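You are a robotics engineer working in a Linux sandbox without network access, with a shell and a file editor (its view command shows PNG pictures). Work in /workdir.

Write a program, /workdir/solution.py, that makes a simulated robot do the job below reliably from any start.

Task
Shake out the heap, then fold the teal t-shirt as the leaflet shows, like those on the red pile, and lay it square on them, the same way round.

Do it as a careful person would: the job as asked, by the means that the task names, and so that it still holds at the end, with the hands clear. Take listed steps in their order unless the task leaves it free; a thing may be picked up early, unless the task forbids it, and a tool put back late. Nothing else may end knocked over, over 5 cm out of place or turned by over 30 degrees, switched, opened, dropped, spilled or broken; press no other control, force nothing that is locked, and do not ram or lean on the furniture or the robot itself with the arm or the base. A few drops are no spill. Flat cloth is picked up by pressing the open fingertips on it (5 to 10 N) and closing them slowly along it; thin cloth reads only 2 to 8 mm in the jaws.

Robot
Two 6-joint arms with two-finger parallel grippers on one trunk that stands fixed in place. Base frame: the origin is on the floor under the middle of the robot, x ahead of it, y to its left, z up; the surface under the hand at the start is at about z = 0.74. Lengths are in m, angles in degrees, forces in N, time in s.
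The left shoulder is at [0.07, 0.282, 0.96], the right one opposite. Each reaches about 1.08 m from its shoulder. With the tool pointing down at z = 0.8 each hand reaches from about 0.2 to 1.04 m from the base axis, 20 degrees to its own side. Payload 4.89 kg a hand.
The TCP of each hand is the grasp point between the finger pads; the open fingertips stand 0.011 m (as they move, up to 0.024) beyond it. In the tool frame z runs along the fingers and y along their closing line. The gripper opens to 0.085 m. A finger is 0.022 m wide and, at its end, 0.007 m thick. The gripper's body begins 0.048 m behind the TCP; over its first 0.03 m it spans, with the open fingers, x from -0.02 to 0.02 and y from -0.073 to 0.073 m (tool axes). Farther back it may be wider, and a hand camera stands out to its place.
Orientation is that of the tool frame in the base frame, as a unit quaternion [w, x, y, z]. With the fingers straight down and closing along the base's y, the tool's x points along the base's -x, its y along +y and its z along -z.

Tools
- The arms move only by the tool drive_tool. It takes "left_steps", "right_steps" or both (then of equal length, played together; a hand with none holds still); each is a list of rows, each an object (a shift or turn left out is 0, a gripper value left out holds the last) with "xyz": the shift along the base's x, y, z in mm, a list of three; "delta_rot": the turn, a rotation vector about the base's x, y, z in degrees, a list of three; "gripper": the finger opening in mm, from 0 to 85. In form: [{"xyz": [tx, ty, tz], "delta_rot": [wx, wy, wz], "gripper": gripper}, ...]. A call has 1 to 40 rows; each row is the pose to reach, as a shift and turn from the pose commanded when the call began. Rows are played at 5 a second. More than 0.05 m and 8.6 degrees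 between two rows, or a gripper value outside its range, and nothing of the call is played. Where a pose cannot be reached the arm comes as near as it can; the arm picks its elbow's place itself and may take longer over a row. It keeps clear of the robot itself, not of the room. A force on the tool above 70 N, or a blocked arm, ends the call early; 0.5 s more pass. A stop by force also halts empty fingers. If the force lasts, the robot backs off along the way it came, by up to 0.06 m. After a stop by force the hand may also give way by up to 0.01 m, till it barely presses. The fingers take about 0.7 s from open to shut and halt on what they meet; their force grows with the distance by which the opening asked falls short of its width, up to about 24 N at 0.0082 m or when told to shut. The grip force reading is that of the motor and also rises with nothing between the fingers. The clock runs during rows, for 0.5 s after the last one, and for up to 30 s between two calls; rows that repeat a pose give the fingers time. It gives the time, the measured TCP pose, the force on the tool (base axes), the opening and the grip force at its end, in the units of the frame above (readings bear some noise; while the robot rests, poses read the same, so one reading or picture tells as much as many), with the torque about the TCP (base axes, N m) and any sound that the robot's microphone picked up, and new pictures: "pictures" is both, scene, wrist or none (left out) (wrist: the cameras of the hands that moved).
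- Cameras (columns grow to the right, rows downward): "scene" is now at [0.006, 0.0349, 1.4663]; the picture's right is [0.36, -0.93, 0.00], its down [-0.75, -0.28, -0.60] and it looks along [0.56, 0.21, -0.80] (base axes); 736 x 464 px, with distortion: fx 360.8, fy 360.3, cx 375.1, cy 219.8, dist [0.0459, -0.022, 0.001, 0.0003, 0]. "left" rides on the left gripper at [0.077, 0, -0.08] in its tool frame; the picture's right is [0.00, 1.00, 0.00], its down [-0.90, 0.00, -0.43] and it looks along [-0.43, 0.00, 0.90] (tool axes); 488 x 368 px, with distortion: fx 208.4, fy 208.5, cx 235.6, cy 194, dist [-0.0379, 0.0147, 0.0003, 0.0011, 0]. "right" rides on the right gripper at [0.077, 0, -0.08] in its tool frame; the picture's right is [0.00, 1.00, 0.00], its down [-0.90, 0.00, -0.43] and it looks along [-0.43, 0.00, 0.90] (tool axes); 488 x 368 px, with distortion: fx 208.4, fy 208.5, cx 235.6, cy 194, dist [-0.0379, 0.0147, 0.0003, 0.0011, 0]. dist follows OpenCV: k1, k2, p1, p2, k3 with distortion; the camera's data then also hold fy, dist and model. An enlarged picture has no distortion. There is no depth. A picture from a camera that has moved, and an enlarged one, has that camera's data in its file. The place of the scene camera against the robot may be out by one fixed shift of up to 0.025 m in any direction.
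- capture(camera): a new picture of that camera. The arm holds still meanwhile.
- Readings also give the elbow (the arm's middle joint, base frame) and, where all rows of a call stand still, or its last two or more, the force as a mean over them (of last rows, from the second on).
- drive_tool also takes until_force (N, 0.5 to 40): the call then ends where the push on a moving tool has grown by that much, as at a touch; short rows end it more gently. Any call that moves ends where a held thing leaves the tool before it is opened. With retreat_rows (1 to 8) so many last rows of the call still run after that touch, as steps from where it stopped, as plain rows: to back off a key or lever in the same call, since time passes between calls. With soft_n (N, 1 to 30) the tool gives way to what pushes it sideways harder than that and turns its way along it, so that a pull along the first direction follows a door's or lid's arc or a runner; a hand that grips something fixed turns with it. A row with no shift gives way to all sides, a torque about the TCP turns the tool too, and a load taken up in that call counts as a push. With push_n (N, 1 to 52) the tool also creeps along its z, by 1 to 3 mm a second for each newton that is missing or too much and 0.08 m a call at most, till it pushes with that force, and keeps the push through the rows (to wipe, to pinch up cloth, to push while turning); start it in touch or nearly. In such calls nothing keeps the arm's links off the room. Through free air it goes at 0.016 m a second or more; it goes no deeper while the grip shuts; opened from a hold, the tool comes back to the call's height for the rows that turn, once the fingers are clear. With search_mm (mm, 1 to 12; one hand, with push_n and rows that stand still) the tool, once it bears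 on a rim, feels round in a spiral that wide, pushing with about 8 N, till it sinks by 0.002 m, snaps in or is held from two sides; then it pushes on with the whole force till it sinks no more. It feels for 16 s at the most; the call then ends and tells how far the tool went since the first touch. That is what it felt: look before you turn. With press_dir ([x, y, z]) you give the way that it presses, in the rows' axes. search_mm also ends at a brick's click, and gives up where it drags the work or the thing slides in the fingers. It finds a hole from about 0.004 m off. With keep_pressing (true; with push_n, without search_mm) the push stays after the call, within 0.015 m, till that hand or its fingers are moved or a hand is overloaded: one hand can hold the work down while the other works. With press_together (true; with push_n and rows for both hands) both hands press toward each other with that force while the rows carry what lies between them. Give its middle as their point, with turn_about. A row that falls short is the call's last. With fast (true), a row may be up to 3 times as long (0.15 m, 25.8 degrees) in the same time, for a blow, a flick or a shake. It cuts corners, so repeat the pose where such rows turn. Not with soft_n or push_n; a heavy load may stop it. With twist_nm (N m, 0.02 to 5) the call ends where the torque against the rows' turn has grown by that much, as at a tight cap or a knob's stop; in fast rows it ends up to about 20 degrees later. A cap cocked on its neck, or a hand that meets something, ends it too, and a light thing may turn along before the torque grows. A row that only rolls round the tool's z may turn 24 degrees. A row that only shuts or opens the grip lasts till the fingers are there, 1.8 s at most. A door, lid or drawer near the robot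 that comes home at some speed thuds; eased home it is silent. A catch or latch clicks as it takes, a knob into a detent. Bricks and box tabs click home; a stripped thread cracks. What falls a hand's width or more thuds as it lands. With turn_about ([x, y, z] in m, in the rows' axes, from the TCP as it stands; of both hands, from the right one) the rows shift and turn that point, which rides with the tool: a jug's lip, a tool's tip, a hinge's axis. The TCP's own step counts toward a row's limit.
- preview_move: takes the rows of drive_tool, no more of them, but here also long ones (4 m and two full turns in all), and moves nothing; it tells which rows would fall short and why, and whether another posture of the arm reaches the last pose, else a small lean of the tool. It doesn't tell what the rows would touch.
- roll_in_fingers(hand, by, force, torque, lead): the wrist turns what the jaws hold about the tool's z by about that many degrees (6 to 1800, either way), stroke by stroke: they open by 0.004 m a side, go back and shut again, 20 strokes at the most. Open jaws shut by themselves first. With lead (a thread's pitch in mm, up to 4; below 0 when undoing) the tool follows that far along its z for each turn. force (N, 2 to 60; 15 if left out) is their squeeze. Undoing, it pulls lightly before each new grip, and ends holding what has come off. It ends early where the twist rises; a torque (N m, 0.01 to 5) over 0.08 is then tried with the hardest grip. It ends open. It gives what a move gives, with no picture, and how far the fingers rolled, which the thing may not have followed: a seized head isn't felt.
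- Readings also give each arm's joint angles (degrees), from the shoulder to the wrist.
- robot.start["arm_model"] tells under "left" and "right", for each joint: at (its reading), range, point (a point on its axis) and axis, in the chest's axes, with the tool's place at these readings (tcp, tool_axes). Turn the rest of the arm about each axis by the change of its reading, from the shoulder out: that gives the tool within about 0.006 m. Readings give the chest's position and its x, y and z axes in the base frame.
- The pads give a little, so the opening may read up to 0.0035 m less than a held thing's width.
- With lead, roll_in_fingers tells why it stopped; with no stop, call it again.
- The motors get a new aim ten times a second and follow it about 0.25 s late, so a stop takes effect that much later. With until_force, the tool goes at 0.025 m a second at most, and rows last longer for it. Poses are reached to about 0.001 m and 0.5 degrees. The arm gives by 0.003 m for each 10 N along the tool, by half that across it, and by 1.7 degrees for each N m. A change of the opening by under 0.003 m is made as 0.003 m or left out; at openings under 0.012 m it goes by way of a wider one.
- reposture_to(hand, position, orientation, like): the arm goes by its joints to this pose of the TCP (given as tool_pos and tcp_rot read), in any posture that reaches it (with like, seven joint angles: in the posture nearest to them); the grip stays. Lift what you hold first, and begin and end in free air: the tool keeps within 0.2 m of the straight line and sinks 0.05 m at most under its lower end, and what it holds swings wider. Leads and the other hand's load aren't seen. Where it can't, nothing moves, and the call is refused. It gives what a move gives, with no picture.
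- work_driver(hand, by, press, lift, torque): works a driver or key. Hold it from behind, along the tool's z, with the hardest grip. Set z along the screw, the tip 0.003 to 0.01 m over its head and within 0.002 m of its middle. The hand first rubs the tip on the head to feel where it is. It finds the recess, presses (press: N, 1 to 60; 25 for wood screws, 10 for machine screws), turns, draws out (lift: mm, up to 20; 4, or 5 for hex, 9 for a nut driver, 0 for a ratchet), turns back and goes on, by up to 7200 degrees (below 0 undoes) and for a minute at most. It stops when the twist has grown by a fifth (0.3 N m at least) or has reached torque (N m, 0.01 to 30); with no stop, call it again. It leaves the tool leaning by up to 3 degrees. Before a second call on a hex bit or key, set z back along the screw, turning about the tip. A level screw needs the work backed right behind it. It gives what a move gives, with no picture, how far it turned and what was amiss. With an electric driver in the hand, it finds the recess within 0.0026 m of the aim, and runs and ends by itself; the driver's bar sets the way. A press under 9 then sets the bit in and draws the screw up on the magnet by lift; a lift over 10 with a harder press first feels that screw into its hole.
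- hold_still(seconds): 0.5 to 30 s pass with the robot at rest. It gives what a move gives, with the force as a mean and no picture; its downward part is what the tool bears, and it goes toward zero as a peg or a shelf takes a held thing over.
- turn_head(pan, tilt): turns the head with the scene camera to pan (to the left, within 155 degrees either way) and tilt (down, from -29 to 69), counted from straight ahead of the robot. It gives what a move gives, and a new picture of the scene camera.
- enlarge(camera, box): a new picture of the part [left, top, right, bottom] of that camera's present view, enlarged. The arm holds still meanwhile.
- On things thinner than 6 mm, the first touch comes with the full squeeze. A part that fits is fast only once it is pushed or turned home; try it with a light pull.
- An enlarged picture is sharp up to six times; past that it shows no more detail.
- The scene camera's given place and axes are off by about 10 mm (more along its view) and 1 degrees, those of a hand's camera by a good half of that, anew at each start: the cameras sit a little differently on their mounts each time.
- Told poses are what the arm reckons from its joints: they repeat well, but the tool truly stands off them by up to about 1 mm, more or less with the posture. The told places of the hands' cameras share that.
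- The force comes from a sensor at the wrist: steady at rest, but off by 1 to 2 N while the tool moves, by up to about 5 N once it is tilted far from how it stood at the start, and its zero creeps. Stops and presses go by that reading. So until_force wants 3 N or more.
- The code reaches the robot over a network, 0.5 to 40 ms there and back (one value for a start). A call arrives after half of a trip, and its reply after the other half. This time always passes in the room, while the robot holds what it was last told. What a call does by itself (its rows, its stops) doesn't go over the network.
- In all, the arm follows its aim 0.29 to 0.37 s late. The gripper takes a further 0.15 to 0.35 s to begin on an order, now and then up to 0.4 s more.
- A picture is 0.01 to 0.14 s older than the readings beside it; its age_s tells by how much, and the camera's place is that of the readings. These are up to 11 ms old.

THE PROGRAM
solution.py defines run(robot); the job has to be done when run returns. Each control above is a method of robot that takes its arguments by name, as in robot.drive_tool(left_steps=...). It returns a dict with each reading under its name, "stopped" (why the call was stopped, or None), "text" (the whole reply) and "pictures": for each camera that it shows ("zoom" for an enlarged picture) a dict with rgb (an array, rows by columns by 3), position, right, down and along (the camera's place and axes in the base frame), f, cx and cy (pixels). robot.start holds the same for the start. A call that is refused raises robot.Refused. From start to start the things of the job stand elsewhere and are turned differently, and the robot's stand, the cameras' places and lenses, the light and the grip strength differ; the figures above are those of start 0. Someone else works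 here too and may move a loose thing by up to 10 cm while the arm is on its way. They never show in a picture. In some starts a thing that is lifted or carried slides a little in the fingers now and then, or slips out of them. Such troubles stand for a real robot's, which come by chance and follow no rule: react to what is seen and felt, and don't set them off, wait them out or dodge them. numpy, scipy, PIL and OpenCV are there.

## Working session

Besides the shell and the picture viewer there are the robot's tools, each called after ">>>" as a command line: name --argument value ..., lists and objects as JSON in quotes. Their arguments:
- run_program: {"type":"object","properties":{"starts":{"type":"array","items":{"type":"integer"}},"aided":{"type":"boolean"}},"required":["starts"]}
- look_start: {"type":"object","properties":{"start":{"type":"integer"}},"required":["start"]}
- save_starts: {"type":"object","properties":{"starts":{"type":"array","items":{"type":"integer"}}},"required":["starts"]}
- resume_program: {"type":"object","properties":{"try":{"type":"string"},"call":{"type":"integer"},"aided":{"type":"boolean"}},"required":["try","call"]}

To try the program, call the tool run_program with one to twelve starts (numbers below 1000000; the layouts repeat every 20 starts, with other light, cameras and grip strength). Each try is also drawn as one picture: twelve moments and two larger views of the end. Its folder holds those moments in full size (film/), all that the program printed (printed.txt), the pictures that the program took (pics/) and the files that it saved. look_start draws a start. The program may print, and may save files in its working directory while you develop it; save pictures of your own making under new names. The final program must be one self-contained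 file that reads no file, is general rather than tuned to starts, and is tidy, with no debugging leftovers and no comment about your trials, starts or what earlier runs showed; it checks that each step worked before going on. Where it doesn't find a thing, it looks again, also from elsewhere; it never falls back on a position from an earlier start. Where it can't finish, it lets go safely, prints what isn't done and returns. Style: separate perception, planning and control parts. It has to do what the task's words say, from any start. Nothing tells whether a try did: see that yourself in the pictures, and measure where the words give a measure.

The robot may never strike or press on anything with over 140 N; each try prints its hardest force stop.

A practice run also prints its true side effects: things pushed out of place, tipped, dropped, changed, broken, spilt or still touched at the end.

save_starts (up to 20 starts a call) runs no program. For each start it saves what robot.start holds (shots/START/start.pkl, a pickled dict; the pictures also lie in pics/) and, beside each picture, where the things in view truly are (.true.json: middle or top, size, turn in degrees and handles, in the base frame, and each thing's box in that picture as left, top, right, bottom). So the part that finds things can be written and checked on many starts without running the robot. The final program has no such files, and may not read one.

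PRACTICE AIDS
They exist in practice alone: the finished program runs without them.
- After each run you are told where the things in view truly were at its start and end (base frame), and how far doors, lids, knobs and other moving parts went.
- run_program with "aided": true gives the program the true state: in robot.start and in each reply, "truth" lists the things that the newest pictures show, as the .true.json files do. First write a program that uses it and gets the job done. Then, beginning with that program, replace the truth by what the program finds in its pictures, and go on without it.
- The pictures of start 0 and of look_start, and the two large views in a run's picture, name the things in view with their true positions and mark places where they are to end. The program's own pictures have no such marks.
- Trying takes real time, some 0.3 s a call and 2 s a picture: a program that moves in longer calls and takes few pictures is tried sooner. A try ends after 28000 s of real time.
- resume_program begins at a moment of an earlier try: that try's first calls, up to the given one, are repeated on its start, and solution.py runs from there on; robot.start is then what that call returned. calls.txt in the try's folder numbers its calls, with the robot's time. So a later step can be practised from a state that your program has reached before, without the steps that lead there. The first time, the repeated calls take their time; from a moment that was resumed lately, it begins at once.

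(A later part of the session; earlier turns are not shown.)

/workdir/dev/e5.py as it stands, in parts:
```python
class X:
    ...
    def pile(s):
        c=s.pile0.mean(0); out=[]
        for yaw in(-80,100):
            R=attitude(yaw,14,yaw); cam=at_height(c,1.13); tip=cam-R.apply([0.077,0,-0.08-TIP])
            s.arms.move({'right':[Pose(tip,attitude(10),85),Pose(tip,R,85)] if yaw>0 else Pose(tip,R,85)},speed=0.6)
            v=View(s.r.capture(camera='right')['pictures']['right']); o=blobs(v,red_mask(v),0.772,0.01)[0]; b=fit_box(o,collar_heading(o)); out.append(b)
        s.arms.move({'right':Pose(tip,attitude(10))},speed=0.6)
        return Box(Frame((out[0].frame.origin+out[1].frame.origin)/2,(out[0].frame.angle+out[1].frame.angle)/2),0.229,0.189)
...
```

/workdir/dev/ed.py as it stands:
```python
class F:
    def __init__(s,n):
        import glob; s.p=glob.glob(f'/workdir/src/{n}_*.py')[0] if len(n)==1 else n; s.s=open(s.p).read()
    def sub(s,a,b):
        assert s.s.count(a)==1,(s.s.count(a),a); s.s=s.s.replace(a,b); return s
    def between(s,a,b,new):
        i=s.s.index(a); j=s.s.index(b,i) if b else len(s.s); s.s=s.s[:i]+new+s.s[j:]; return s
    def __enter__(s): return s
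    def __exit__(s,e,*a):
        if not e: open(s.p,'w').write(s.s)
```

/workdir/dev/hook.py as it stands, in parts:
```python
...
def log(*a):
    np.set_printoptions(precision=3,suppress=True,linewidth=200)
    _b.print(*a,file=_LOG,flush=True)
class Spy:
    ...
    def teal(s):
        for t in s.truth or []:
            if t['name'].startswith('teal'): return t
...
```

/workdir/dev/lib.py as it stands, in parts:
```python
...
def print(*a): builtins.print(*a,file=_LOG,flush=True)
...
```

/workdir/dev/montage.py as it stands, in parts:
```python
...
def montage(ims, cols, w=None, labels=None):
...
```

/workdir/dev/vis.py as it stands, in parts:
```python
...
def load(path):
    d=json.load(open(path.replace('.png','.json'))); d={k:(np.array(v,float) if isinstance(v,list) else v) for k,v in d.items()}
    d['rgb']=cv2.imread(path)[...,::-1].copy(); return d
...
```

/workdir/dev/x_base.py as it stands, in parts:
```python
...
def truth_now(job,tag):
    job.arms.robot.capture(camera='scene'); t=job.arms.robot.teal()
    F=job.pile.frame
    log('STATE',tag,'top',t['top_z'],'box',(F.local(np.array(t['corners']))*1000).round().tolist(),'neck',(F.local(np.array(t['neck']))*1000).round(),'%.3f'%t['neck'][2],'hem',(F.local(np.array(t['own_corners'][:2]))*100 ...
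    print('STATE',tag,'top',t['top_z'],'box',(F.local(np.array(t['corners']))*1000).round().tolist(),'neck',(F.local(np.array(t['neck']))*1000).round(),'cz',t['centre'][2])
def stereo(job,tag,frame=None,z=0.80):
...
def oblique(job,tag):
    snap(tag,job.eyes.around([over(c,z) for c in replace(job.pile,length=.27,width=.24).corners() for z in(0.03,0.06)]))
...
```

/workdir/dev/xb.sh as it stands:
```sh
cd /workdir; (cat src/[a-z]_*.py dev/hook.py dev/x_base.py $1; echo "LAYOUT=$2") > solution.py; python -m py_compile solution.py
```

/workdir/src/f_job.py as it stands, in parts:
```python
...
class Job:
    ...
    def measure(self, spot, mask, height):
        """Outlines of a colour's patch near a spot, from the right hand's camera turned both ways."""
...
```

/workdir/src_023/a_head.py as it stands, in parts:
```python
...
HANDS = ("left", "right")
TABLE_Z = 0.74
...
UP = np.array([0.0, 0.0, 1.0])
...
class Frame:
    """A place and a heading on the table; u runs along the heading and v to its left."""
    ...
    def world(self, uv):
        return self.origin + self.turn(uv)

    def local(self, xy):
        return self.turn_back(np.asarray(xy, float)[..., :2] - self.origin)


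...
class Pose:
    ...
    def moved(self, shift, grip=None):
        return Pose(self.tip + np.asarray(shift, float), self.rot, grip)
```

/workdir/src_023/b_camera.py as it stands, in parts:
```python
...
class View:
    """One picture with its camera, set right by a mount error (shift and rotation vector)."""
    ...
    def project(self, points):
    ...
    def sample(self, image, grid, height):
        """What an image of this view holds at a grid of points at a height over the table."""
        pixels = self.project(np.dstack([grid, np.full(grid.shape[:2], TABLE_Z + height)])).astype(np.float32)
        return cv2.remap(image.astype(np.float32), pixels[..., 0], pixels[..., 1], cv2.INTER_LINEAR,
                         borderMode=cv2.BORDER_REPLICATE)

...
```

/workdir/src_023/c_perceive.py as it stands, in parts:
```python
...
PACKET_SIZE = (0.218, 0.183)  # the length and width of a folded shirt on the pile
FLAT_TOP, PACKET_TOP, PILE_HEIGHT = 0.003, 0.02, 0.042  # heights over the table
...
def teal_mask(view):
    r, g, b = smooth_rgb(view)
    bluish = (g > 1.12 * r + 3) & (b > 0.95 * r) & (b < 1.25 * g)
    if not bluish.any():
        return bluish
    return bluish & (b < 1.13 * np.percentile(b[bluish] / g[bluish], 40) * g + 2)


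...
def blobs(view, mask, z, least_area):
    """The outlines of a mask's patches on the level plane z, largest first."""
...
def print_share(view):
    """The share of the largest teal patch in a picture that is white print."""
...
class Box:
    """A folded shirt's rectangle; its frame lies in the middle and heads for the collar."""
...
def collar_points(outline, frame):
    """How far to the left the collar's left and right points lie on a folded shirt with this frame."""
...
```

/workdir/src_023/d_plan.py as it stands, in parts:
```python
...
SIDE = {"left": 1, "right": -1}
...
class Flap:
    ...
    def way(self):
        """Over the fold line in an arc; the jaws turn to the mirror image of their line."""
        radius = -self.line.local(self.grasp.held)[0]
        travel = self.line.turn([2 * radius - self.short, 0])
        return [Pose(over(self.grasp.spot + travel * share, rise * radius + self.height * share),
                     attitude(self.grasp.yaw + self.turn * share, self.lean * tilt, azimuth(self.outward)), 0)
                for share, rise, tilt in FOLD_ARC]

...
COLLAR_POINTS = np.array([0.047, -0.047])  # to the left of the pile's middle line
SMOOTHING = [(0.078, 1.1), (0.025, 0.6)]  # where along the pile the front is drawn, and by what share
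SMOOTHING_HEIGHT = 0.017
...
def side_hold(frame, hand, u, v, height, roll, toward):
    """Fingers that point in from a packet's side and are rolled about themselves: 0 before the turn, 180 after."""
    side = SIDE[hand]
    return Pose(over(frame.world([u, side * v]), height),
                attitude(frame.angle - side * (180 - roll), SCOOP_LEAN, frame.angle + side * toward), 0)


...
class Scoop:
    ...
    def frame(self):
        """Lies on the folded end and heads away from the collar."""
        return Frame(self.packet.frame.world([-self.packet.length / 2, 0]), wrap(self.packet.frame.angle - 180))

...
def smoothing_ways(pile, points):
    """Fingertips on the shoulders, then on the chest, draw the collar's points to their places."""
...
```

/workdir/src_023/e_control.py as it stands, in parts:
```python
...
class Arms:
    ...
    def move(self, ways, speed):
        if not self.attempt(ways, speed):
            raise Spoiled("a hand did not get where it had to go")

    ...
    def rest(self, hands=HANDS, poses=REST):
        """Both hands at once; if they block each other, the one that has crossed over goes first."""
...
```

>>> resume_program --try "023_start1001" --call 76 --aided true

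```text
start 1001: the program ran to its end; ended at 192 s after 60 calls; force stops 0; side effects: none; picture: runs/025_start1001/film.png
truly, at the start (base frame, m): teal t-shirt middle [0.553, -0.088, 0.742], its own corners (two of the hem, then the upper outer ends) [[0.322, -0.255, 0.742], [0.321, 0.078, 0.742], [0.667, 0.165, 0.743], [0.669, -0.34, 0.743]], the middle of its top edge [0.756, -0.087, 0.742], 100% lying open; folded red t-shirt middle [0.461, -0.497, 0.771], turned -103.0 degrees; folded red t-shirt middle [0.471, -0.498, 0.75], turned -106.0 degrees; t-shirt leaflet middle [0.868, -0.47, 0.873], turned -83.0 degrees
truly, at the end (base frame, m): teal t-shirt middle [0.446, -0.495, 0.793], its own corners (two of the hem, then the upper outer ends) [[0.536, -0.496, 0.791], [0.537, -0.55, 0.793], [0.479, -0.443, 0.791], [0.456, -0.548, 0.797]], the middle of its top edge [0.539, -0.538, 0.793], 27% lying open
STATE laid top 0.826 box [[-107.0, -93.0], [78.0, -100.0], [78.0, 77.0], [-106.0, 94.0]] neck [ 72. -28.] cz 0.795
STATE smoothed top 0.819 box [[-107.0, -93.0], [78.0, -102.0], [92.0, 68.0], [-107.0, 93.0]] neck [ 83. -28.] cz 0.794
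STATE patted top 0.816 box [[-108.0, -94.0], [79.0, -102.0], [89.0, 76.0], [-108.0, 93.0]] neck [ 85. -22.] cz 0.793
```

```bash
cd /workdir && cat > dev/stereo.py <<'E'
import sys,glob,pickle,cv2,numpy as np
sys.path.insert(0,'dev'); from montage import montage
exec(''.join(open(f).read() for f in sorted(glob.glob('src/[a-c]_*.py'))))
def height(path):
    pics,o,a=pickle.load(open(path,'rb')); F=Frame(o,a); V=[View(p) for p in pics]
    n=280; uv=np.stack(np.meshgrid(np.linspace(.14,-.14,n),np.linspace(.14,-.14,n),indexing='ij'),-1); G=F.world(uv)
    gs=[]
    for v in V:
        g=np.log(v.rgb.astype(np.float32).mean(2)+8); gs.append(cv2.GaussianBlur(g,(0,0),1.0)-cv2.GaussianBlur(g,(0,0),5))
    hs=np.arange(-0.008,0.10,0.001); S=[]
    bl=lambda x:cv2.GaussianBlur(x,(0,0),3.5)
    for h in hs:
        W=[v.sample(g,G,h) for v,g in zip(V,gs)]; W=[w/np.sqrt(bl(w*w)+1e-6) for w in W]
        S.append(sum(bl(W[i]*W[j]) for i,j in((0,1),(0,2),(1,2)))/3)
    S=np.array(S); S=np.array([cv2.GaussianBlur(s,(0,0),2) for s in S]); H=hs[S.argmax(0)]; C=S.max(0)
    rgb=V[0].sample(V[0].rgb,G,0.058).astype(np.uint8)
    return H,C,rgb,uv
if __name__=='__main__':
  ims=[];lab=[];top=[]
  for p in sys.argv[1:]:
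    H,C,rgb,uv=height(p)
    r,g,b=rgb.astype(float).transpose(2,0,1); teal=ndimage.binary_erosion(ndimage.binary_fill_holes(g>1.12*r+3),iterations=4)
    tab=np.median(H[(np.abs(uv).max(2)>.13)&(C>.4)]); H=cv2.medianBlur((H-tab).astype(np.float32),5)
    ok=teal&(C>.2); x=H[ok]*1000-42
    print(p[-22:],'table %.3f'%tab,'ok %.2f'%(ok.sum()/teal.sum()),'over pile: p10 %.0f med %.0f p90 %.0f p98 %.0f'%tuple(np.percentile(x,[10,50,90,98])))
    im=cv2.applyColorMap(np.clip((H*1000-42)/45*255,0,255).astype(np.uint8),cv2.COLORMAP_JET); im[C<.2]=0
    top.append(rgb[...,::-1].copy()); ims.append(im); lab.append(p.split('/')[1][:3]+' '+p.split('st_')[-1][:-4])
  k=len(ims); cv2.imwrite('v/a.png',montage(top+ims,k,min(420,1680//k),lab+lab))
E
python dev/stereo.py runs/025_start1001/st_*.pkl; grep -E "pat" runs/025_start1001/log.txt
```

```text
start1001/st_0laid.pkl table -0.003 ok 1.00 over pile: p10 11 med 23 p90 31 p98 35
t1001/st_1smoothed.pkl table -0.003 ok 1.00 over pile: p10 10 med 22 p90 29 p98 32
art1001/st_2patted.pkl table -0.002 ok 0.99 over pile: p10 7 med 17 p90 23 p98 28
  pat -0.09 0.07 [-0.1, -1.2, 3.3] [-0.9, 1.8, 9.1]
  pat -0.05 0.07 [-0.4, -1.1, 2.9] [-0.8, 1.6, 6.9]
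  pat -0.01 0.07 [-0.9, -0.8, 2.4] [-1.4, 1.5, 5.5]
  pat 0.03 0.07 [-0.5, -2.2, 1.0] [-1.6, 1.0, 2.7]
  pat 0.07 0.07 [-0.5, -1.6, 0.2] [-1.7, 1.5, 5.0]
STATE patted top 0.816 box [[-108.0, -94.0], [79.0, -102.0], [89.0, 76.0], [-108.0, 93.0]] neck [ 85. -22.] 0.793 hem [[73.0, 18.0], [86.0, -35.0]] centre [-15.  -1.] 0.793
```

View /workdir/v/a.png

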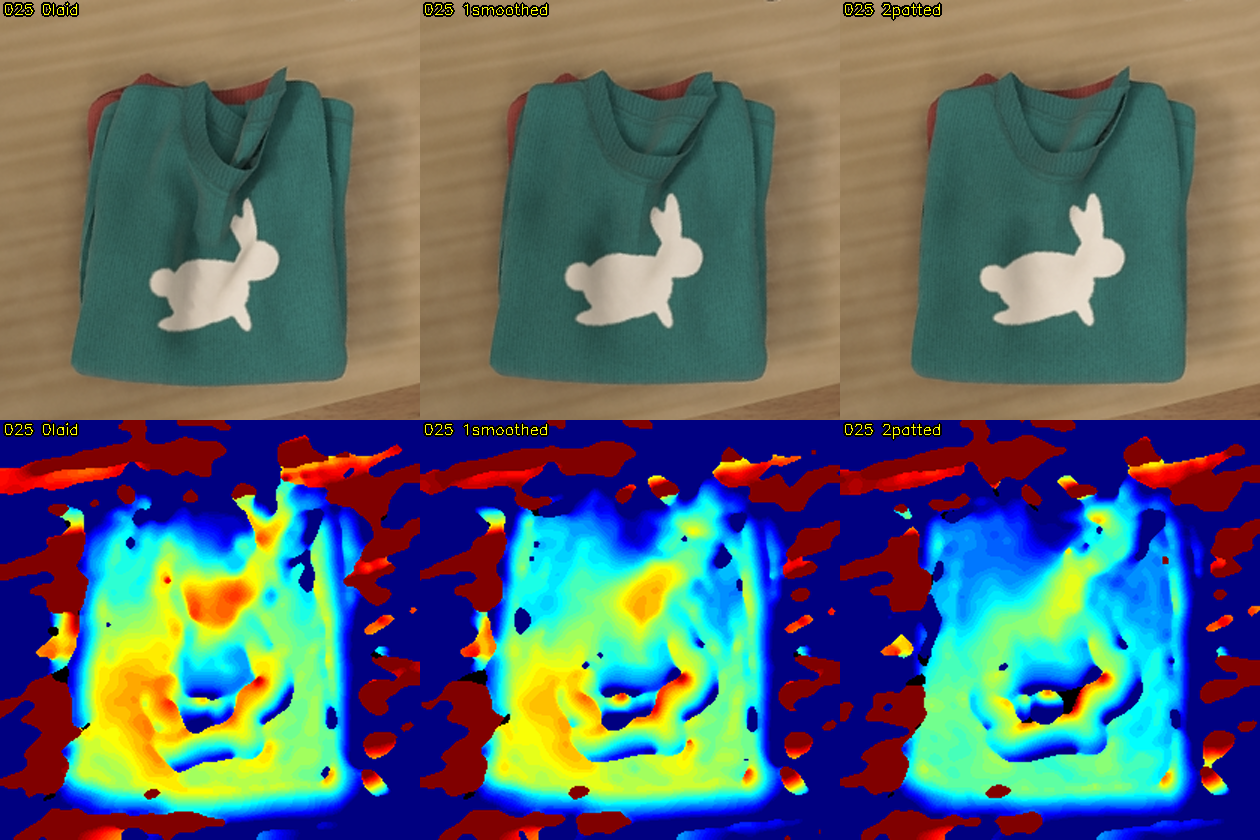

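```bash
cd /workdir && python - <<'E'
import cv2,glob,numpy as np,sys
sys.path.insert(0,'dev'); from montage import montage
ims=[];lab=[]
for s in (140,144,155,160):
  for t in ('held','hanging','laid','slipped'):
    f=sorted(glob.glob(f'runs/021_start{s}/s*_{t}.jpg'))[-1]; ims.append(cv2.imread(f)); lab.append(f'{s} {t}')
cv2.imwrite('v/a.png',montage(ims,4,460,lab))
E
grep -h "Hold(" runs/021_*/log.txt | sed -E 's/.*Hold/Hold/'
```

```text
Hold(half=np.float64(0.06262235418375636), depth=np.float64(0.15336844656107518)))
Hold(half=np.float64(0.0749142639854553), depth=np.float64(0.1535653868469607)))
Hold(half=np.float64(0.06762623019323814), depth=np.float64(0.15391547530245187)))
Hold(half=np.float64(0.0779271231215646), depth=np.float64(0.15316452139354594)))
Hold(half=np.float64(0.07141333861569377), depth=np.float64(0.15369800107761433)))
Hold(half=np.float64(0.07443449426619292), depth=np.float64(0.1537995642796934)))
Hold(half=np.float64(0.06853529712880922), depth=np.float64(0.1528511873250851)))
Hold(half=np.float64(0.07062104923491029), depth=np.float64(0.15345973120438067)))
Hold(half=np.float64(0.07700012427386614), depth=np.float64(0.153579453885097)))
```

View /workdir/v/a.png

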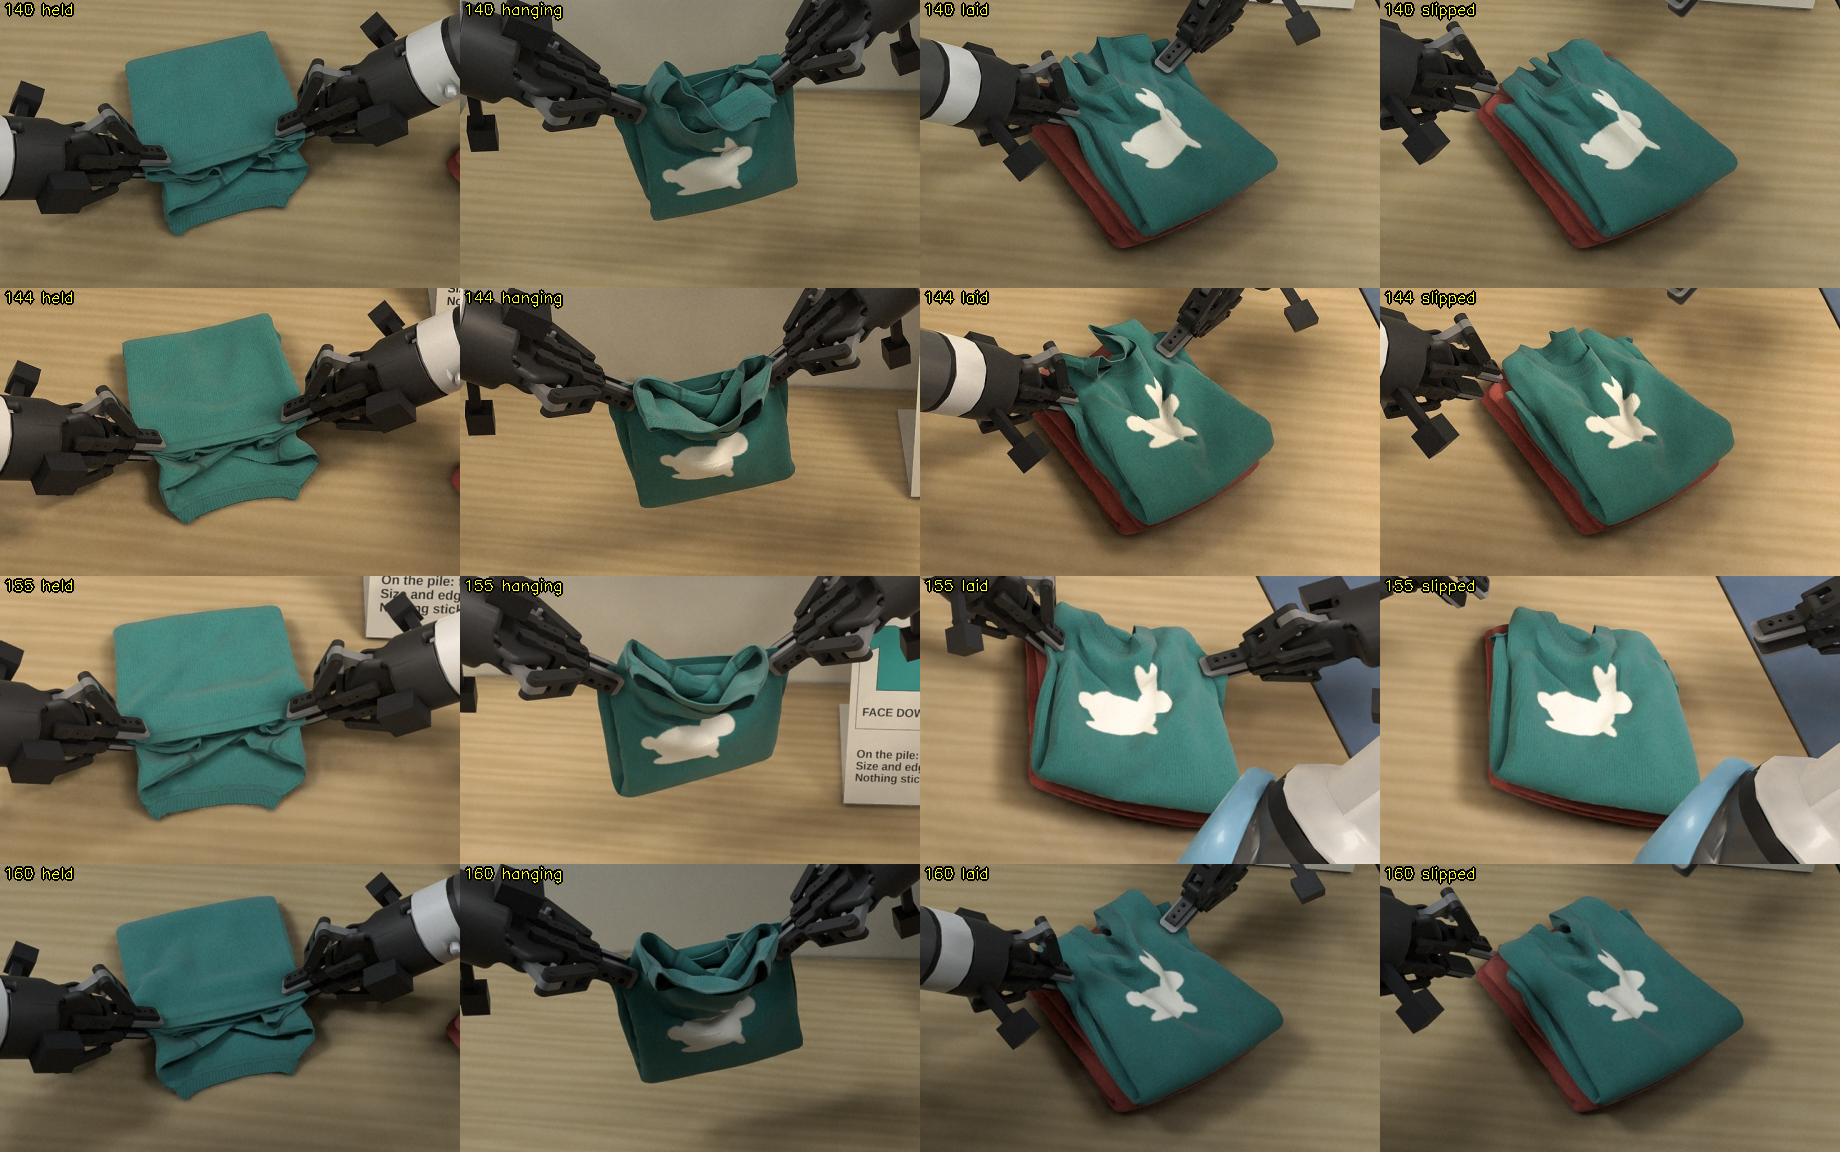

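```bash
cd /workdir && python - <<'E'
import sys; sys.path.insert(0,'dev')
from ed import F
with F('dev/stereo.py') as f:
    f.sub("gs.append(cv2.GaussianBlur(g,(0,0),1.0)-cv2.GaussianBlur(g,(0,0),5))","g=cv2.GaussianBlur(g,(0,0),0.8); g=g-cv2.medianBlur(cv2.medianBlur(g,5),5); gs.append(np.tanh(g/(1.5*np.median(np.abs(g))+1e-4)))")
    f.sub("im[C<.2]=0","im[(C<.12)|~ndimage.binary_dilation(teal,iterations=5)]=0")
    f.sub("ok=teal&(C>.2)","ok=teal&(C>.12)")
    f.sub("tab=np.median(H[(np.abs(uv).max(2)>.13)&(C>.4)])","tab=TAB")
    f.sub("if __name__","TAB=-0.003\nif __name__")
E
python dev/stereo.py runs/025_start1001/st_*.pkl
cat > dev/x2.py <<'E'
def pts(job):
    outlines = job.measure(job.pile.frame.origin, teal_mask, PILE_HEIGHT + 0.016); job.arms.rest()
    p=np.mean([collar_points(outline, job.pile.frame) for outline in outlines], 0)
    ext=np.mean([[job.pile.frame.local(o).min(0),job.pile.frame.local(o).max(0)] for o in outlines],0).T.ravel()*1000
    print('  points',(p*1000).round(),'ext',ext.round()); return p
def old_smooth(job,points):
    ways = smoothing_ways(job.pile, points)
    job.arms.move({hand: [way[0].moved(0.04 * UP, 0), way[0]] for hand, way in ways.items()}, 0.4)
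    job.arms.move(ways, 0.1); job.arms.rest()
def through(job,places,speed=0.2):
    F=job.pile.frame
    ways={hand:[side_hold(F,hand,u,v,PILE_HEIGHT+h,180,90) for u,v,h in places] for hand in HANDS}
    job.arms.move({hand: [way[0].moved(0.04 * UP, 0), way[0]] for hand, way in ways.items()}, 0.4)
    job.arms.move(ways, speed); job.arms.rest()
def pat(job,spots,low):
    through(job,[(u,v,h) for u,v in spots for h in(0.045,low,low,0.045)])
def experiment(job):
    for _ in range(2):
        p=pts(job); old_smooth(job,p)
    pts(job); truth_now(job,'smoothed'); stereo(job,'1smoothed'); job.arms.rest()
    pat(job,[(u,v) for v in(0.025,0.07) for u in(-0.09,-0.05,-0.01,0.03,0.07)],0.009)
    truth_now(job,'patted'); stereo(job,'2patted'); job.arms.rest()
    through(job,[(0.05,0.04,0.045),(0.05,0.04,0.018),(0.12,0.05,0.012),(0.13,0.05,0.045)],0.1)
    truth_now(job,'stroked'); oblique(job,'stroked'); stereo(job,'3stroked'); job.arms.rest(); pts(job)
E
sh dev/xb.sh dev/x2.py 1
```

```text
start1001/st_0laid.pkl table -0.003 ok 1.00 over pile: p10 14 med 23 p90 31 p98 35
t1001/st_1smoothed.pkl table -0.003 ok 1.00 over pile: p10 14 med 23 p90 29 p98 31
art1001/st_2patted.pkl table -0.003 ok 1.00 over pile: p10 11 med 19 p90 24 p98 27
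```

>>> resume_program --try "023_start1001" --call 76 --aided true

```text
start 1001: the program ran to its end; ended at 238 s after 72 calls; force stops 0; side effects: none; picture: runs/026_start1001/film.png
truly, at the start (base frame, m): teal t-shirt middle [0.553, -0.088, 0.742], its own corners (two of the hem, then the upper outer ends) [[0.322, -0.255, 0.742], [0.321, 0.078, 0.742], [0.667, 0.165, 0.743], [0.669, -0.34, 0.743]], the middle of its top edge [0.756, -0.087, 0.742], 100% lying open; folded red t-shirt middle [0.461, -0.497, 0.771], turned -103.0 degrees; folded red t-shirt middle [0.471, -0.498, 0.75], turned -106.0 degrees; t-shirt leaflet middle [0.868, -0.47, 0.873], turned -83.0 degrees
truly, at the end (base frame, m): teal t-shirt middle [0.448, -0.494, 0.792], its own corners (two of the hem, then the upper outer ends) [[0.537, -0.495, 0.791], [0.537, -0.55, 0.79], [0.481, -0.441, 0.791], [0.457, -0.549, 0.797]], the middle of its top edge [0.554, -0.523, 0.795], 28% lying open
  points [  8. -51.] ext [-110.   99.  -96.   91.]
  points [ 15. -26.] ext [-109.  104.  -96.   92.]
  points [ 32. -40.] ext [-108.  107.  -97.   93.]
STATE smoothed top 0.814 box [[-107.0, -93.0], [78.0, -102.0], [90.0, 80.0], [-107.0, 94.0]] neck [91. -4.] cz 0.793
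STATE patted top 0.808 box [[-107.0, -93.0], [78.0, -102.0], [86.0, 88.0], [-108.0, 93.0]] neck [95. -4.] cz 0.792
STATE stroked top 0.809 box [[-107.0, -93.0], [78.0, -102.0], [86.0, 88.0], [-108.0, 93.0]] neck [96. -4.] cz 0.792
  points [ 40. -42.] ext [-110.  107.  -97.   92.]
```

```bash
cd /workdir; python dev/stereo.py runs/026_start1001/st_*.pkl; grep -c . runs/026_start1001/log.txt; grep -E "drive" runs/026_start1001/log.txt | tail -32 | cut -c1-200
```

```text
t1001/st_1smoothed.pkl table -0.003 ok 0.99 over pile: p10 11 med 20 p90 27 p98 29
art1001/st_2patted.pkl table -0.003 ok 0.98 over pile: p10 9 med 15 p90 19 p98 21
rt1001/st_3stroked.pkl table -0.003 ok 0.99 over pile: p10 11 med 17 p90 21 p98 24
75
  #23 drive t=173.2 r=126 r[0.55, -0.29, 1.224] F[-0.4, 0.0, 0.0] o85.1 g0.0
  #25 drive t=174.9 r=129 r[0.453, -0.569, 1.033] F[-0.8, 1.0, 0.1] o85.1 g0.2
  #26 drive t=176.8 r=131 r[0.453, -0.569, 1.033] F[-0.5, 0.4, 0.5] o85.1 g0.0
  #29 drive t=177.8 r=135 r[0.504, -0.569, 1.034] F[-0.9, 0.4, 0.6] o85.1 g0.2
  #30 drive t=178.7 r=136 r[0.504, -0.569, 1.033] F[-0.8, 0.6, 0.5] o85.1 g0.1
  #32 drive t=179.6 r=138 r[0.453, -0.518, 1.033] F[-1.0, 0.5, 0.7] o85.1 g0.0
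  #33 drive t=180.5 r=139 r[0.454, -0.518, 1.033] F[-0.6, 0.6, 0.1] o85.1 g0.1
  #35 drive t=182.2 r=143 r[0.549, -0.29, 1.225] F[0.2, 0.5, -0.3] o85.1 g0.1
  #36 drive t=185.4 r=148 l[0.384, -0.434, 0.841] F[-0.5, -1.2, -1.2] o0.0 g30.5 r[0.364, -0.52, 0.841] F[-1.1, 0.8, 0.0] o0.0 g27.6
  #37 drive t=195.1 r=265 l[0.51, -0.416, 0.841] F[-0.1, -1.2, -1.9] o0.0 g30.9 r[0.47, -0.591, 0.841] F[-1.0, 1.2, -0.7] o0.0 g27.6
  #38 drive t=196.6 r=275 l[0.549, -0.425, 0.84] F[-0.8, -0.6, -1.8] o0.0 g30.3 r[0.509, -0.6, 0.841] F[-1.7, 1.8, -0.8] o0.0 g28.2
  #39 drive t=198.8 r=283 l[0.549, 0.29, 1.224] F[0.4, 0.0, -0.8] o0.0 g30.5 r[0.55, -0.29, 1.224] F[-0.3, -0.2, 0.0] o0.0 g27.2
  #41 drive t=200.5 r=288 r[0.454, -0.569, 1.034] F[-0.7, 0.6, 0.4] o85.1 g0.0
  #42 drive t=201.4 r=290 r[0.454, -0.568, 1.034] F[-0.5, 0.9, -0.1] o85.1 g0.1
  #45 drive t=203.3 r=294 r[0.503, -0.569, 1.034] F[-0.6, 0.3, 0.3] o85.1 g0.1
  #46 drive t=205.1 r=297 r[0.504, -0.568, 1.033] F[-1.1, 0.3, 0.0] o85.1 g0.1
  #48 drive t=206.0 r=300 r[0.454, -0.518, 1.034] F[-0.8, 0.4, 0.6] o85.1 g0.2
  #49 drive t=206.9 r=301 r[0.454, -0.519, 1.034] F[-0.9, 0.7, 0.4] o85.1 g0.0
  #51 drive t=208.9 r=305 r[0.55, -0.29, 1.225] F[0.0, -0.3, -0.5] o85.1 g0.0
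  #52 drive t=212.2 r=309 l[0.524, -0.451, 0.841] F[-0.7, -1.0, -1.5] o0.0 g30.5 r[0.497, -0.566, 0.841] F[-0.9, 1.5, -0.6] o0.0 g30.4
  #53 drive t=214.7 r=327 l[0.602, -0.458, 0.84] F[-1.1, -1.0, -1.6] o0.0 g31.1 r[0.572, -0.593, 0.841] F[-1.2, 1.2, -1.2] o0.0 g30.4
  #54 drive t=217.3 r=332 l[0.55, 0.29, 1.224] F[-0.1, -0.3, -0.7] o0.0 g30.4 r[0.55, -0.29, 1.225] F[0.0, -0.2, 0.0] o0.0 g30.7
  #57 drive t=219.9 r=338 r[0.454, -0.568, 1.034] F[-0.4, 1.2, 0.0] o85.1 g0.1
  #58 drive t=221.8 r=341 r[0.454, -0.569, 1.034] F[-0.8, 0.0, -0.3] o85.1 g0.0
  #61 drive t=223.6 r=344 r[0.504, -0.568, 1.034] F[-0.6, 0.6, 0.1] o85.1 g0.0
  #62 drive t=225.4 r=346 r[0.504, -0.568, 1.034] F[-0.8, 0.4, 0.4] o85.1 g0.1
  #64 drive t=226.3 r=348 r[0.454, -0.518, 1.033] F[-0.7, 1.0, -0.3] o85.1 g0.0
  #65 drive t=227.2 r=350 r[0.454, -0.518, 1.033] F[-0.4, 0.6, -0.5] o85.1 g0.0
  #67 drive t=229.9 r=354 r[0.55, -0.29, 1.225] F[0.0, -0.2, -0.2] o85.1 g0.1
  #68 drive t=232.5 r=358 r[0.47, -0.552, 1.034] F[-0.6, 0.5, 0.0] o85.1 g0.0
  #70 drive t=236.2 r=365 r[0.452, -0.442, 1.033] F[0.1, -1.0, -0.3] o85.1 g0.0
  #72 drive t=238.2 r=369 r[0.55, -0.289, 1.224] F[0.1, -0.3, -0.4] o85.1 g0.1
```

View /workdir/v/a.png

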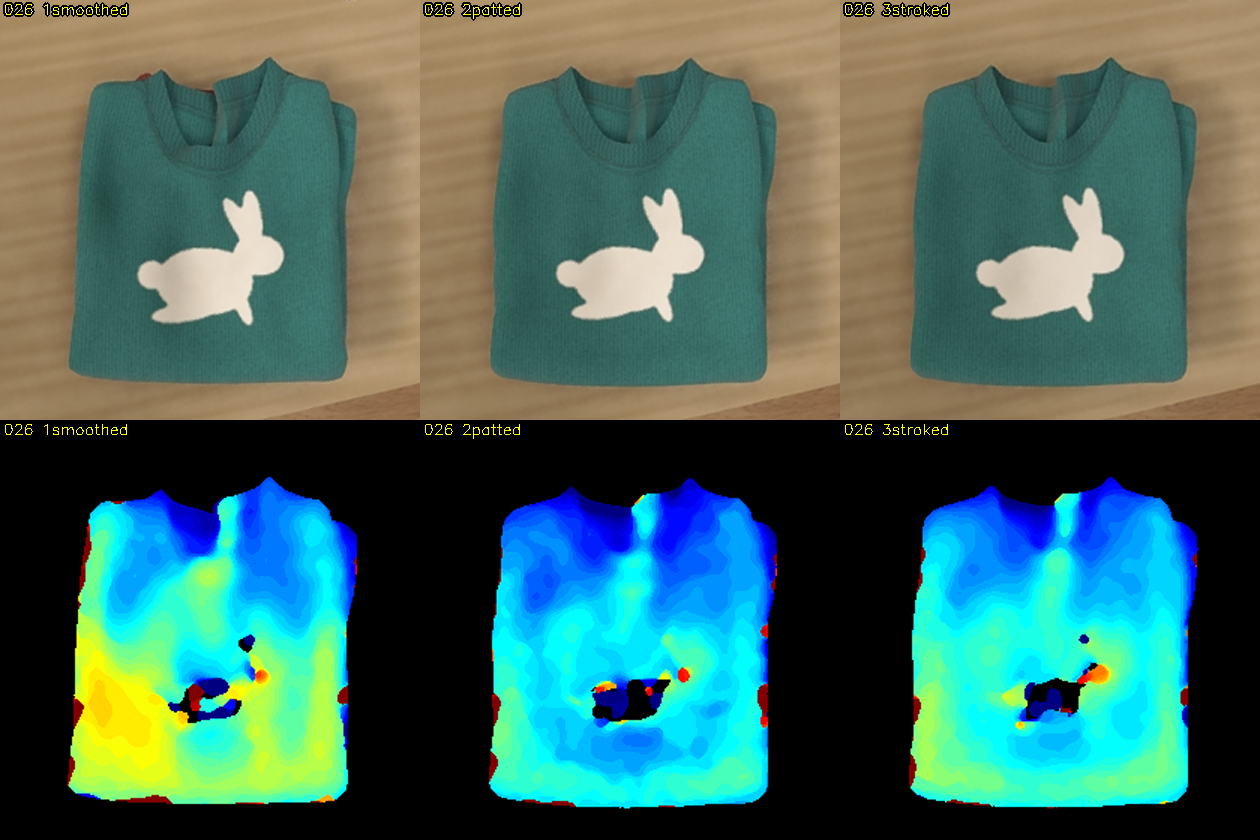

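```bash
cd /workdir && python - <<'E'
s=open('dev/x2.py').read()
s=s[:s.index('def experiment')]+'''
def draw(job,points,du):
    ways = {hand: [] for hand in HANDS}
    for hand, point, goal in zip(HANDS, points, COLLAR_POINTS):
        start = np.clip(SIDE[hand] * point + 0.015, 0.04, 0.07)
        travel = np.clip(SIDE[hand] * (goal - point), -0.025, 0.025)
        for u, share in SMOOTHING:
            end = start + share * travel; e=u+du*(u>0.05)
            ways[hand] += [side_hold(job.pile.frame, hand, uu, v, PILE_HEIGHT + SMOOTHING_HEIGHT -0.004*(u>0.05) + rise, 180, 90)
                           for uu, v, rise in ((u,start, 0.045), (u,start, 0), (u,start, 0), (e,end, 0), (e,end, 0), (e,end, 0.045))]
    job.arms.move({hand: [way[0].moved(0.04 * UP, 0), way[0]] for hand, way in ways.items()}, 0.4)
    job.arms.move(ways, 0.1); job.arms.rest()
def experiment(job):
    draw(job,np.array([0.008,-0.051]),0.0); p=pts(job); truth_now(job,'1')
    draw(job,p,0.012); p=pts(job); truth_now(job,'2')
    pat(job,[(u,v) for v in(0.025,0.07) for u in(-0.09,-0.04,0.01,0.06)]+[(0.09,0.045)],0.008)
    truth_now(job,'patted')
    for k in range(3):
        job.arms.robot.hold_still(seconds=20); truth_now(job,'waited')
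    stereo(job,'3waited'); job.arms.rest(); pts(job)
'''
open('dev/x3.py','w').write(s)
E
sh dev/xb.sh dev/x3.py 1
```

```text
(no output)
```

>>> resume_program --try "023_start1001" --call 76 --aided true

```text
start 1001: the program ran to its end; ended at 261 s after 47 calls; force stops 0; side effects: none; picture: runs/027_start1001/film.png
truly, at the start (base frame, m): teal t-shirt middle [0.553, -0.088, 0.742], its own corners (two of the hem, then the upper outer ends) [[0.322, -0.255, 0.742], [0.321, 0.078, 0.742], [0.667, 0.165, 0.743], [0.669, -0.34, 0.743]], the middle of its top edge [0.756, -0.087, 0.742], 100% lying open; folded red t-shirt middle [0.461, -0.497, 0.771], turned -103.0 degrees; folded red t-shirt middle [0.471, -0.498, 0.75], turned -106.0 degrees; t-shirt leaflet middle [0.868, -0.47, 0.873], turned -83.0 degrees
truly, at the end (base frame, m): teal t-shirt middle [0.448, -0.495, 0.792], its own corners (two of the hem, then the upper outer ends) [[0.537, -0.496, 0.791], [0.537, -0.553, 0.789], [0.48, -0.442, 0.791], [0.457, -0.55, 0.796]], the middle of its top edge [0.559, -0.52, 0.794], 28% lying open
  points [ 27. -27.] ext [-108.  103.  -95.   93.]
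STATE 1 top 0.821 box [[-106.0, -93.0], [79.0, -101.0], [91.0, 75.0], [-107.0, 94.0]] neck [81. -4.] cz 0.794
  points [ 41. -43.] ext [-106.  109.  -98.   93.]
STATE 2 top 0.813 box [[-106.0, -94.0], [77.0, -103.0], [90.0, 87.0], [-107.0, 93.0]] neck [98. -0.] cz 0.793
STATE patted top 0.809 box [[-108.0, -94.0], [78.0, -103.0], [92.0, 84.0], [-109.0, 93.0]] neck [101.  -0.] cz 0.792
STATE waited top 0.809 box [[-108.0, -94.0], [78.0, -103.0], [92.0, 84.0], [-109.0, 93.0]] neck [101.  -0.] cz 0.792
STATE waited top 0.809 box [[-108.0, -94.0], [78.0, -103.0], [92.0, 84.0], [-109.0, 93.0]] neck [101.  -0.] cz 0.792
STATE waited top 0.809 box [[-108.0, -94.0], [78.0, -103.0], [92.0, 84.0], [-109.0, 93.0]] neck [101.  -0.] cz 0.792
  points [ 44. -46.] ext [-109.  106.  -98.   91.]
```

```bash
cd /workdir; python dev/stereo.py runs/026_start1001/st_3*.pkl runs/027_start1001/st_*.pkl
```

```text
rt1001/st_3stroked.pkl table -0.003 ok 0.99 over pile: p10 11 med 17 p90 21 p98 24
art1001/st_3waited.pkl table -0.003 ok 0.98 over pile: p10 9 med 16 p90 19 p98 22
```

View /workdir/v/a.png

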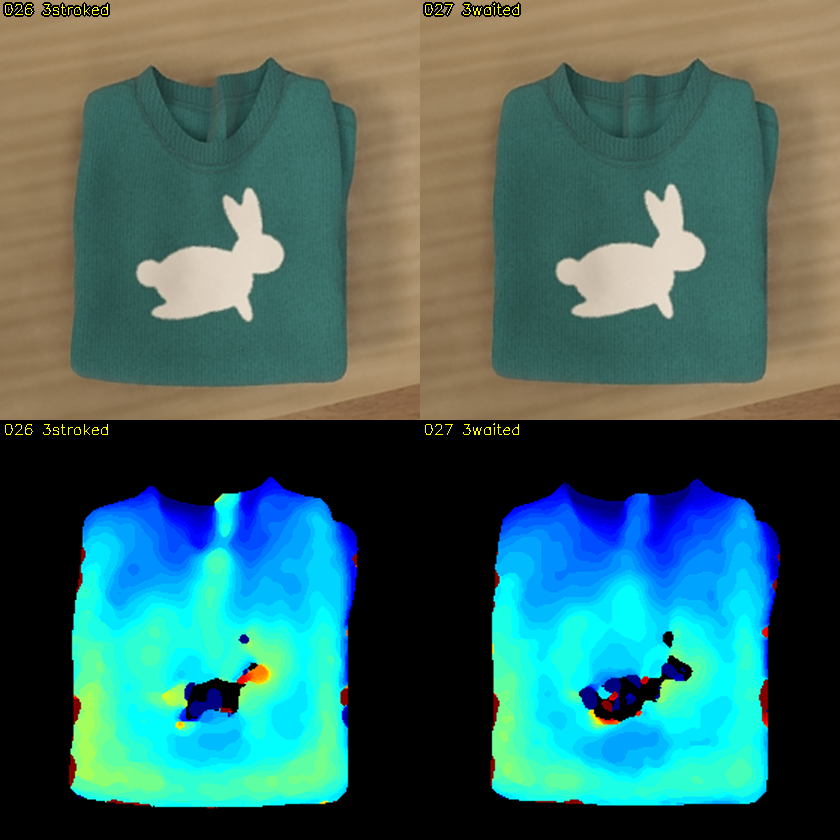

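```bash
cd /workdir && cat > dev/t16.py <<'E'
import sys,glob,re,json,cv2,numpy as np
sys.path.insert(0,'dev'); from montage import montage; from vis import load
exec(''.join(open(f).read() for f in sorted(glob.glob('src/[a-d]_*.py'))))
np.set_printoptions(precision=0,suppress=True,linewidth=200)
ims=[];lab=[]
for run in sys.argv[1].split(','):
  for d in sorted(glob.glob(f'runs/{run}_*')):
    s=int(d.split('start')[1]); T=json.load(open(sorted(glob.glob(f'shots/{s%20}/pics/*scene*.true.json'))[0]))['things']
    red=max((t for t in T if 'red' in t['name']),key=lambda t:t['centre'][2]); pile=Box(Frame(np.array(red['centre'][:2]),red['yaw']+90),*PACKET_SIZE)
    neck=''
    try:
        L=[l for l in open(d+'/log.txt') if 'ONPILE endhead' in l]
        if not L: continue
        neck=re.search(r'neck (\[.*?\])',L[-1])[1]
    except FileNotFoundError: pass
    fs=sorted(glob.glob(d+'/pics/*_right.png')); views=[View(load(f)) for f in fs[-2:]]
    if print_share(views[1])<0.04: continue
    os_=[[o for o in blobs(v,teal_mask(v),TABLE_Z+PILE_HEIGHT+.016,.015) if np.linalg.norm(o.mean(0)-pile.frame.origin)<.16][0] for v in views]
    prof=[]
    for o in os_:
        u,v=pile.frame.local(o).T; prof.append([u[np.abs(v-at)<.003].max() for at in np.arange(.06,-.061,-.01)])
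    prof=np.mean(prof,0)*1000
    print(str(s).ljust(5),prof,'nape %.0f'%np.median(prof[4:9]),'min %.0f'%prof[3:10].min(),'max %.0f'%prof.max(),neck)
    uv=np.stack(np.meshgrid(np.linspace(.14,0.02,150),np.linspace(.12,-.12,300),indexing='ij'),-1); px=views[1].project(np.dstack([pile.frame.world(uv),np.full((150,300),.798)])).astype(np.float32)
    ims.append(cv2.remap(views[1].rgb,px[...,0],px[...,1],cv2.INTER_CUBIC)[...,::-1].copy()); lab.append(f'{s} {neck}')
cv2.imwrite('v/a.png',montage(ims,5,300,lab))
E
python dev/t16.py 019,020,021,023
```

```text
63    [ 96.  96.  92.  89.  88.  89.  90.  90.  91.  95.  99. 102.  97.] nape 90 min 88 max 102 [98. -5.]
70    [ 97. 102.  98.  92.  89.  87.  89.  96. 101. 107. 102.  98.  97.] nape 89 min 87 max 107 [90. -5.]
100   [88. 92. 93. 95. 95. 92. 85. 79. 77. 75. 74. 74. 74.] nape 85 min 75 max 95 [ 81. -29.]
104   [86. 88. 89. 86. 81. 79. 78. 80. 83. 85. 89. 93. 89.] nape 80 min 78 max 93 [84. -6.]
107   [106. 111. 110. 105. 101.  98.  96.  92.  89.  94. 102. 102. 103.] nape 96 min 89 max 111 [99. -6.]
109   [ 93. 100.  98.  91.  89.  87.  86.  92.  94.  95. 100.  98.  89.] nape 89 min 86 max 100 [91. -3.]
111   [105. 107. 105.  96.  92.  94.  98. 100. 102. 106. 112. 113. 107.] nape 98 min 92 max 113 [106.   1.]
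118   [104. 107. 100.  96.  91.  89.  94.  96.  99. 105. 105. 100.  97.] nape 94 min 89 max 107 [87. -0.]
127   [ 95.  94.  93.  89.  84.  78.  83.  90.  95. 100. 106. 108. 107.] nape 84 min 78 max 108 [94. -5.]
138   [100. 104. 103.  96.  91.  87.  84.  93.  98. 103. 106.  98.  93.] nape 91 min 84 max 106 [86. -5.]
140   [ 99. 108. 104. 100.  99.  99.  95.  95.  96.  97. 103. 101.  99.] nape 96 min 95 max 108 [104.   6.]
142   [ 99. 105. 104. 100.  96.  93.  92.  91.  94. 101. 101.  97.  90.] nape 93 min 91 max 105 [101.  -3.]
144   [109. 115. 112. 107. 104. 103. 102. 105. 107. 109. 114. 107. 102.] nape 104 min 102 max 115 [110.  -4.]
149   [106. 108. 113. 107. 101.  97.  93.  86.  83.  87.  95.  98.  96.] nape 93 min 83 max 113 [88. -7.]
151   [ 99. 102. 106.  99.  92.  84.  80.  91.  98. 104. 111. 106. 103.] nape 91 min 80 max 111 [83. -4.]
155   [110. 109. 108. 100.  91.  87.  84.  91.  97.  99.  99. 101. 101.] nape 91 min 84 max 110 [65.  5.]
158   [106. 109. 105.  99.  95.  95. 102. 108. 113. 117. 113. 110. 108.] nape 102 min 95 max 117 [103.   1.]
160   [ 99.  99.  97.  97.  98.  86.  83.  80.  82. 100. 112. 110. 109.] nape 83 min 80 max 112 [ 69. -19.]
164   [108. 112. 107. 103. 101.  99.  98.  97. 108. 114. 115. 108. 106.] nape 99 min 97 max 115 [102.  -3.]
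1000  [109. 110. 109. 103.  99. 100. 104. 107. 109. 112. 112. 111. 108.] nape 104 min 99 max 112 
1001  [91. 92. 99. 95. 91. 89. 87. 88. 91. 94. 99. 95. 93.] nape 89 min 87 max 99 
1002  [96. 97. 95. 90. 88. 87. 88. 89. 91. 93. 97. 96. 94.] nape 88 min 87 max 97 
1003  [ 92.  98.  99.  94.  92.  92.  91.  88.  87.  91.  96. 100.  96.] nape 91 min 87 max 100 
1004  [104. 106. 100.  98.  96.  95.  97. 100. 101. 102. 109. 103. 100.] nape 97 min 95 max 109 
1005  [ 93. 100. 101.  96.  93.  91.  90.  90.  93. 101. 106. 107. 100.] nape 91 min 90 max 107 
1006  [109. 111. 109. 103. 100.  99.  98.  97.  98.  99. 101. 104. 102.] nape 98 min 97 max 111 
1007  [ 94.  96.  91.  87.  81.  84.  88.  92.  94.  97. 102. 103. 101.] nape 88 min 81 max 103 
1008  [ 94. 100. 103.  97.  95.  96.  95.  91.  94.  98. 107. 105.  99.] nape 95 min 91 max 107 
1009  [89. 92. 90. 86. 83. 82. 84. 87. 90. 95. 95. 92. 90.] nape 84 min 82 max 95 
1010  [ 99. 102. 103.  98.  92.  92.  95.  94.  93.  94.  99. 100.  94.] nape 93 min 92 max 103 
1011  [103. 111. 110. 104. 100. 101. 101. 101. 103. 106. 110. 109. 102.] nape 101 min 100 max 111 
```

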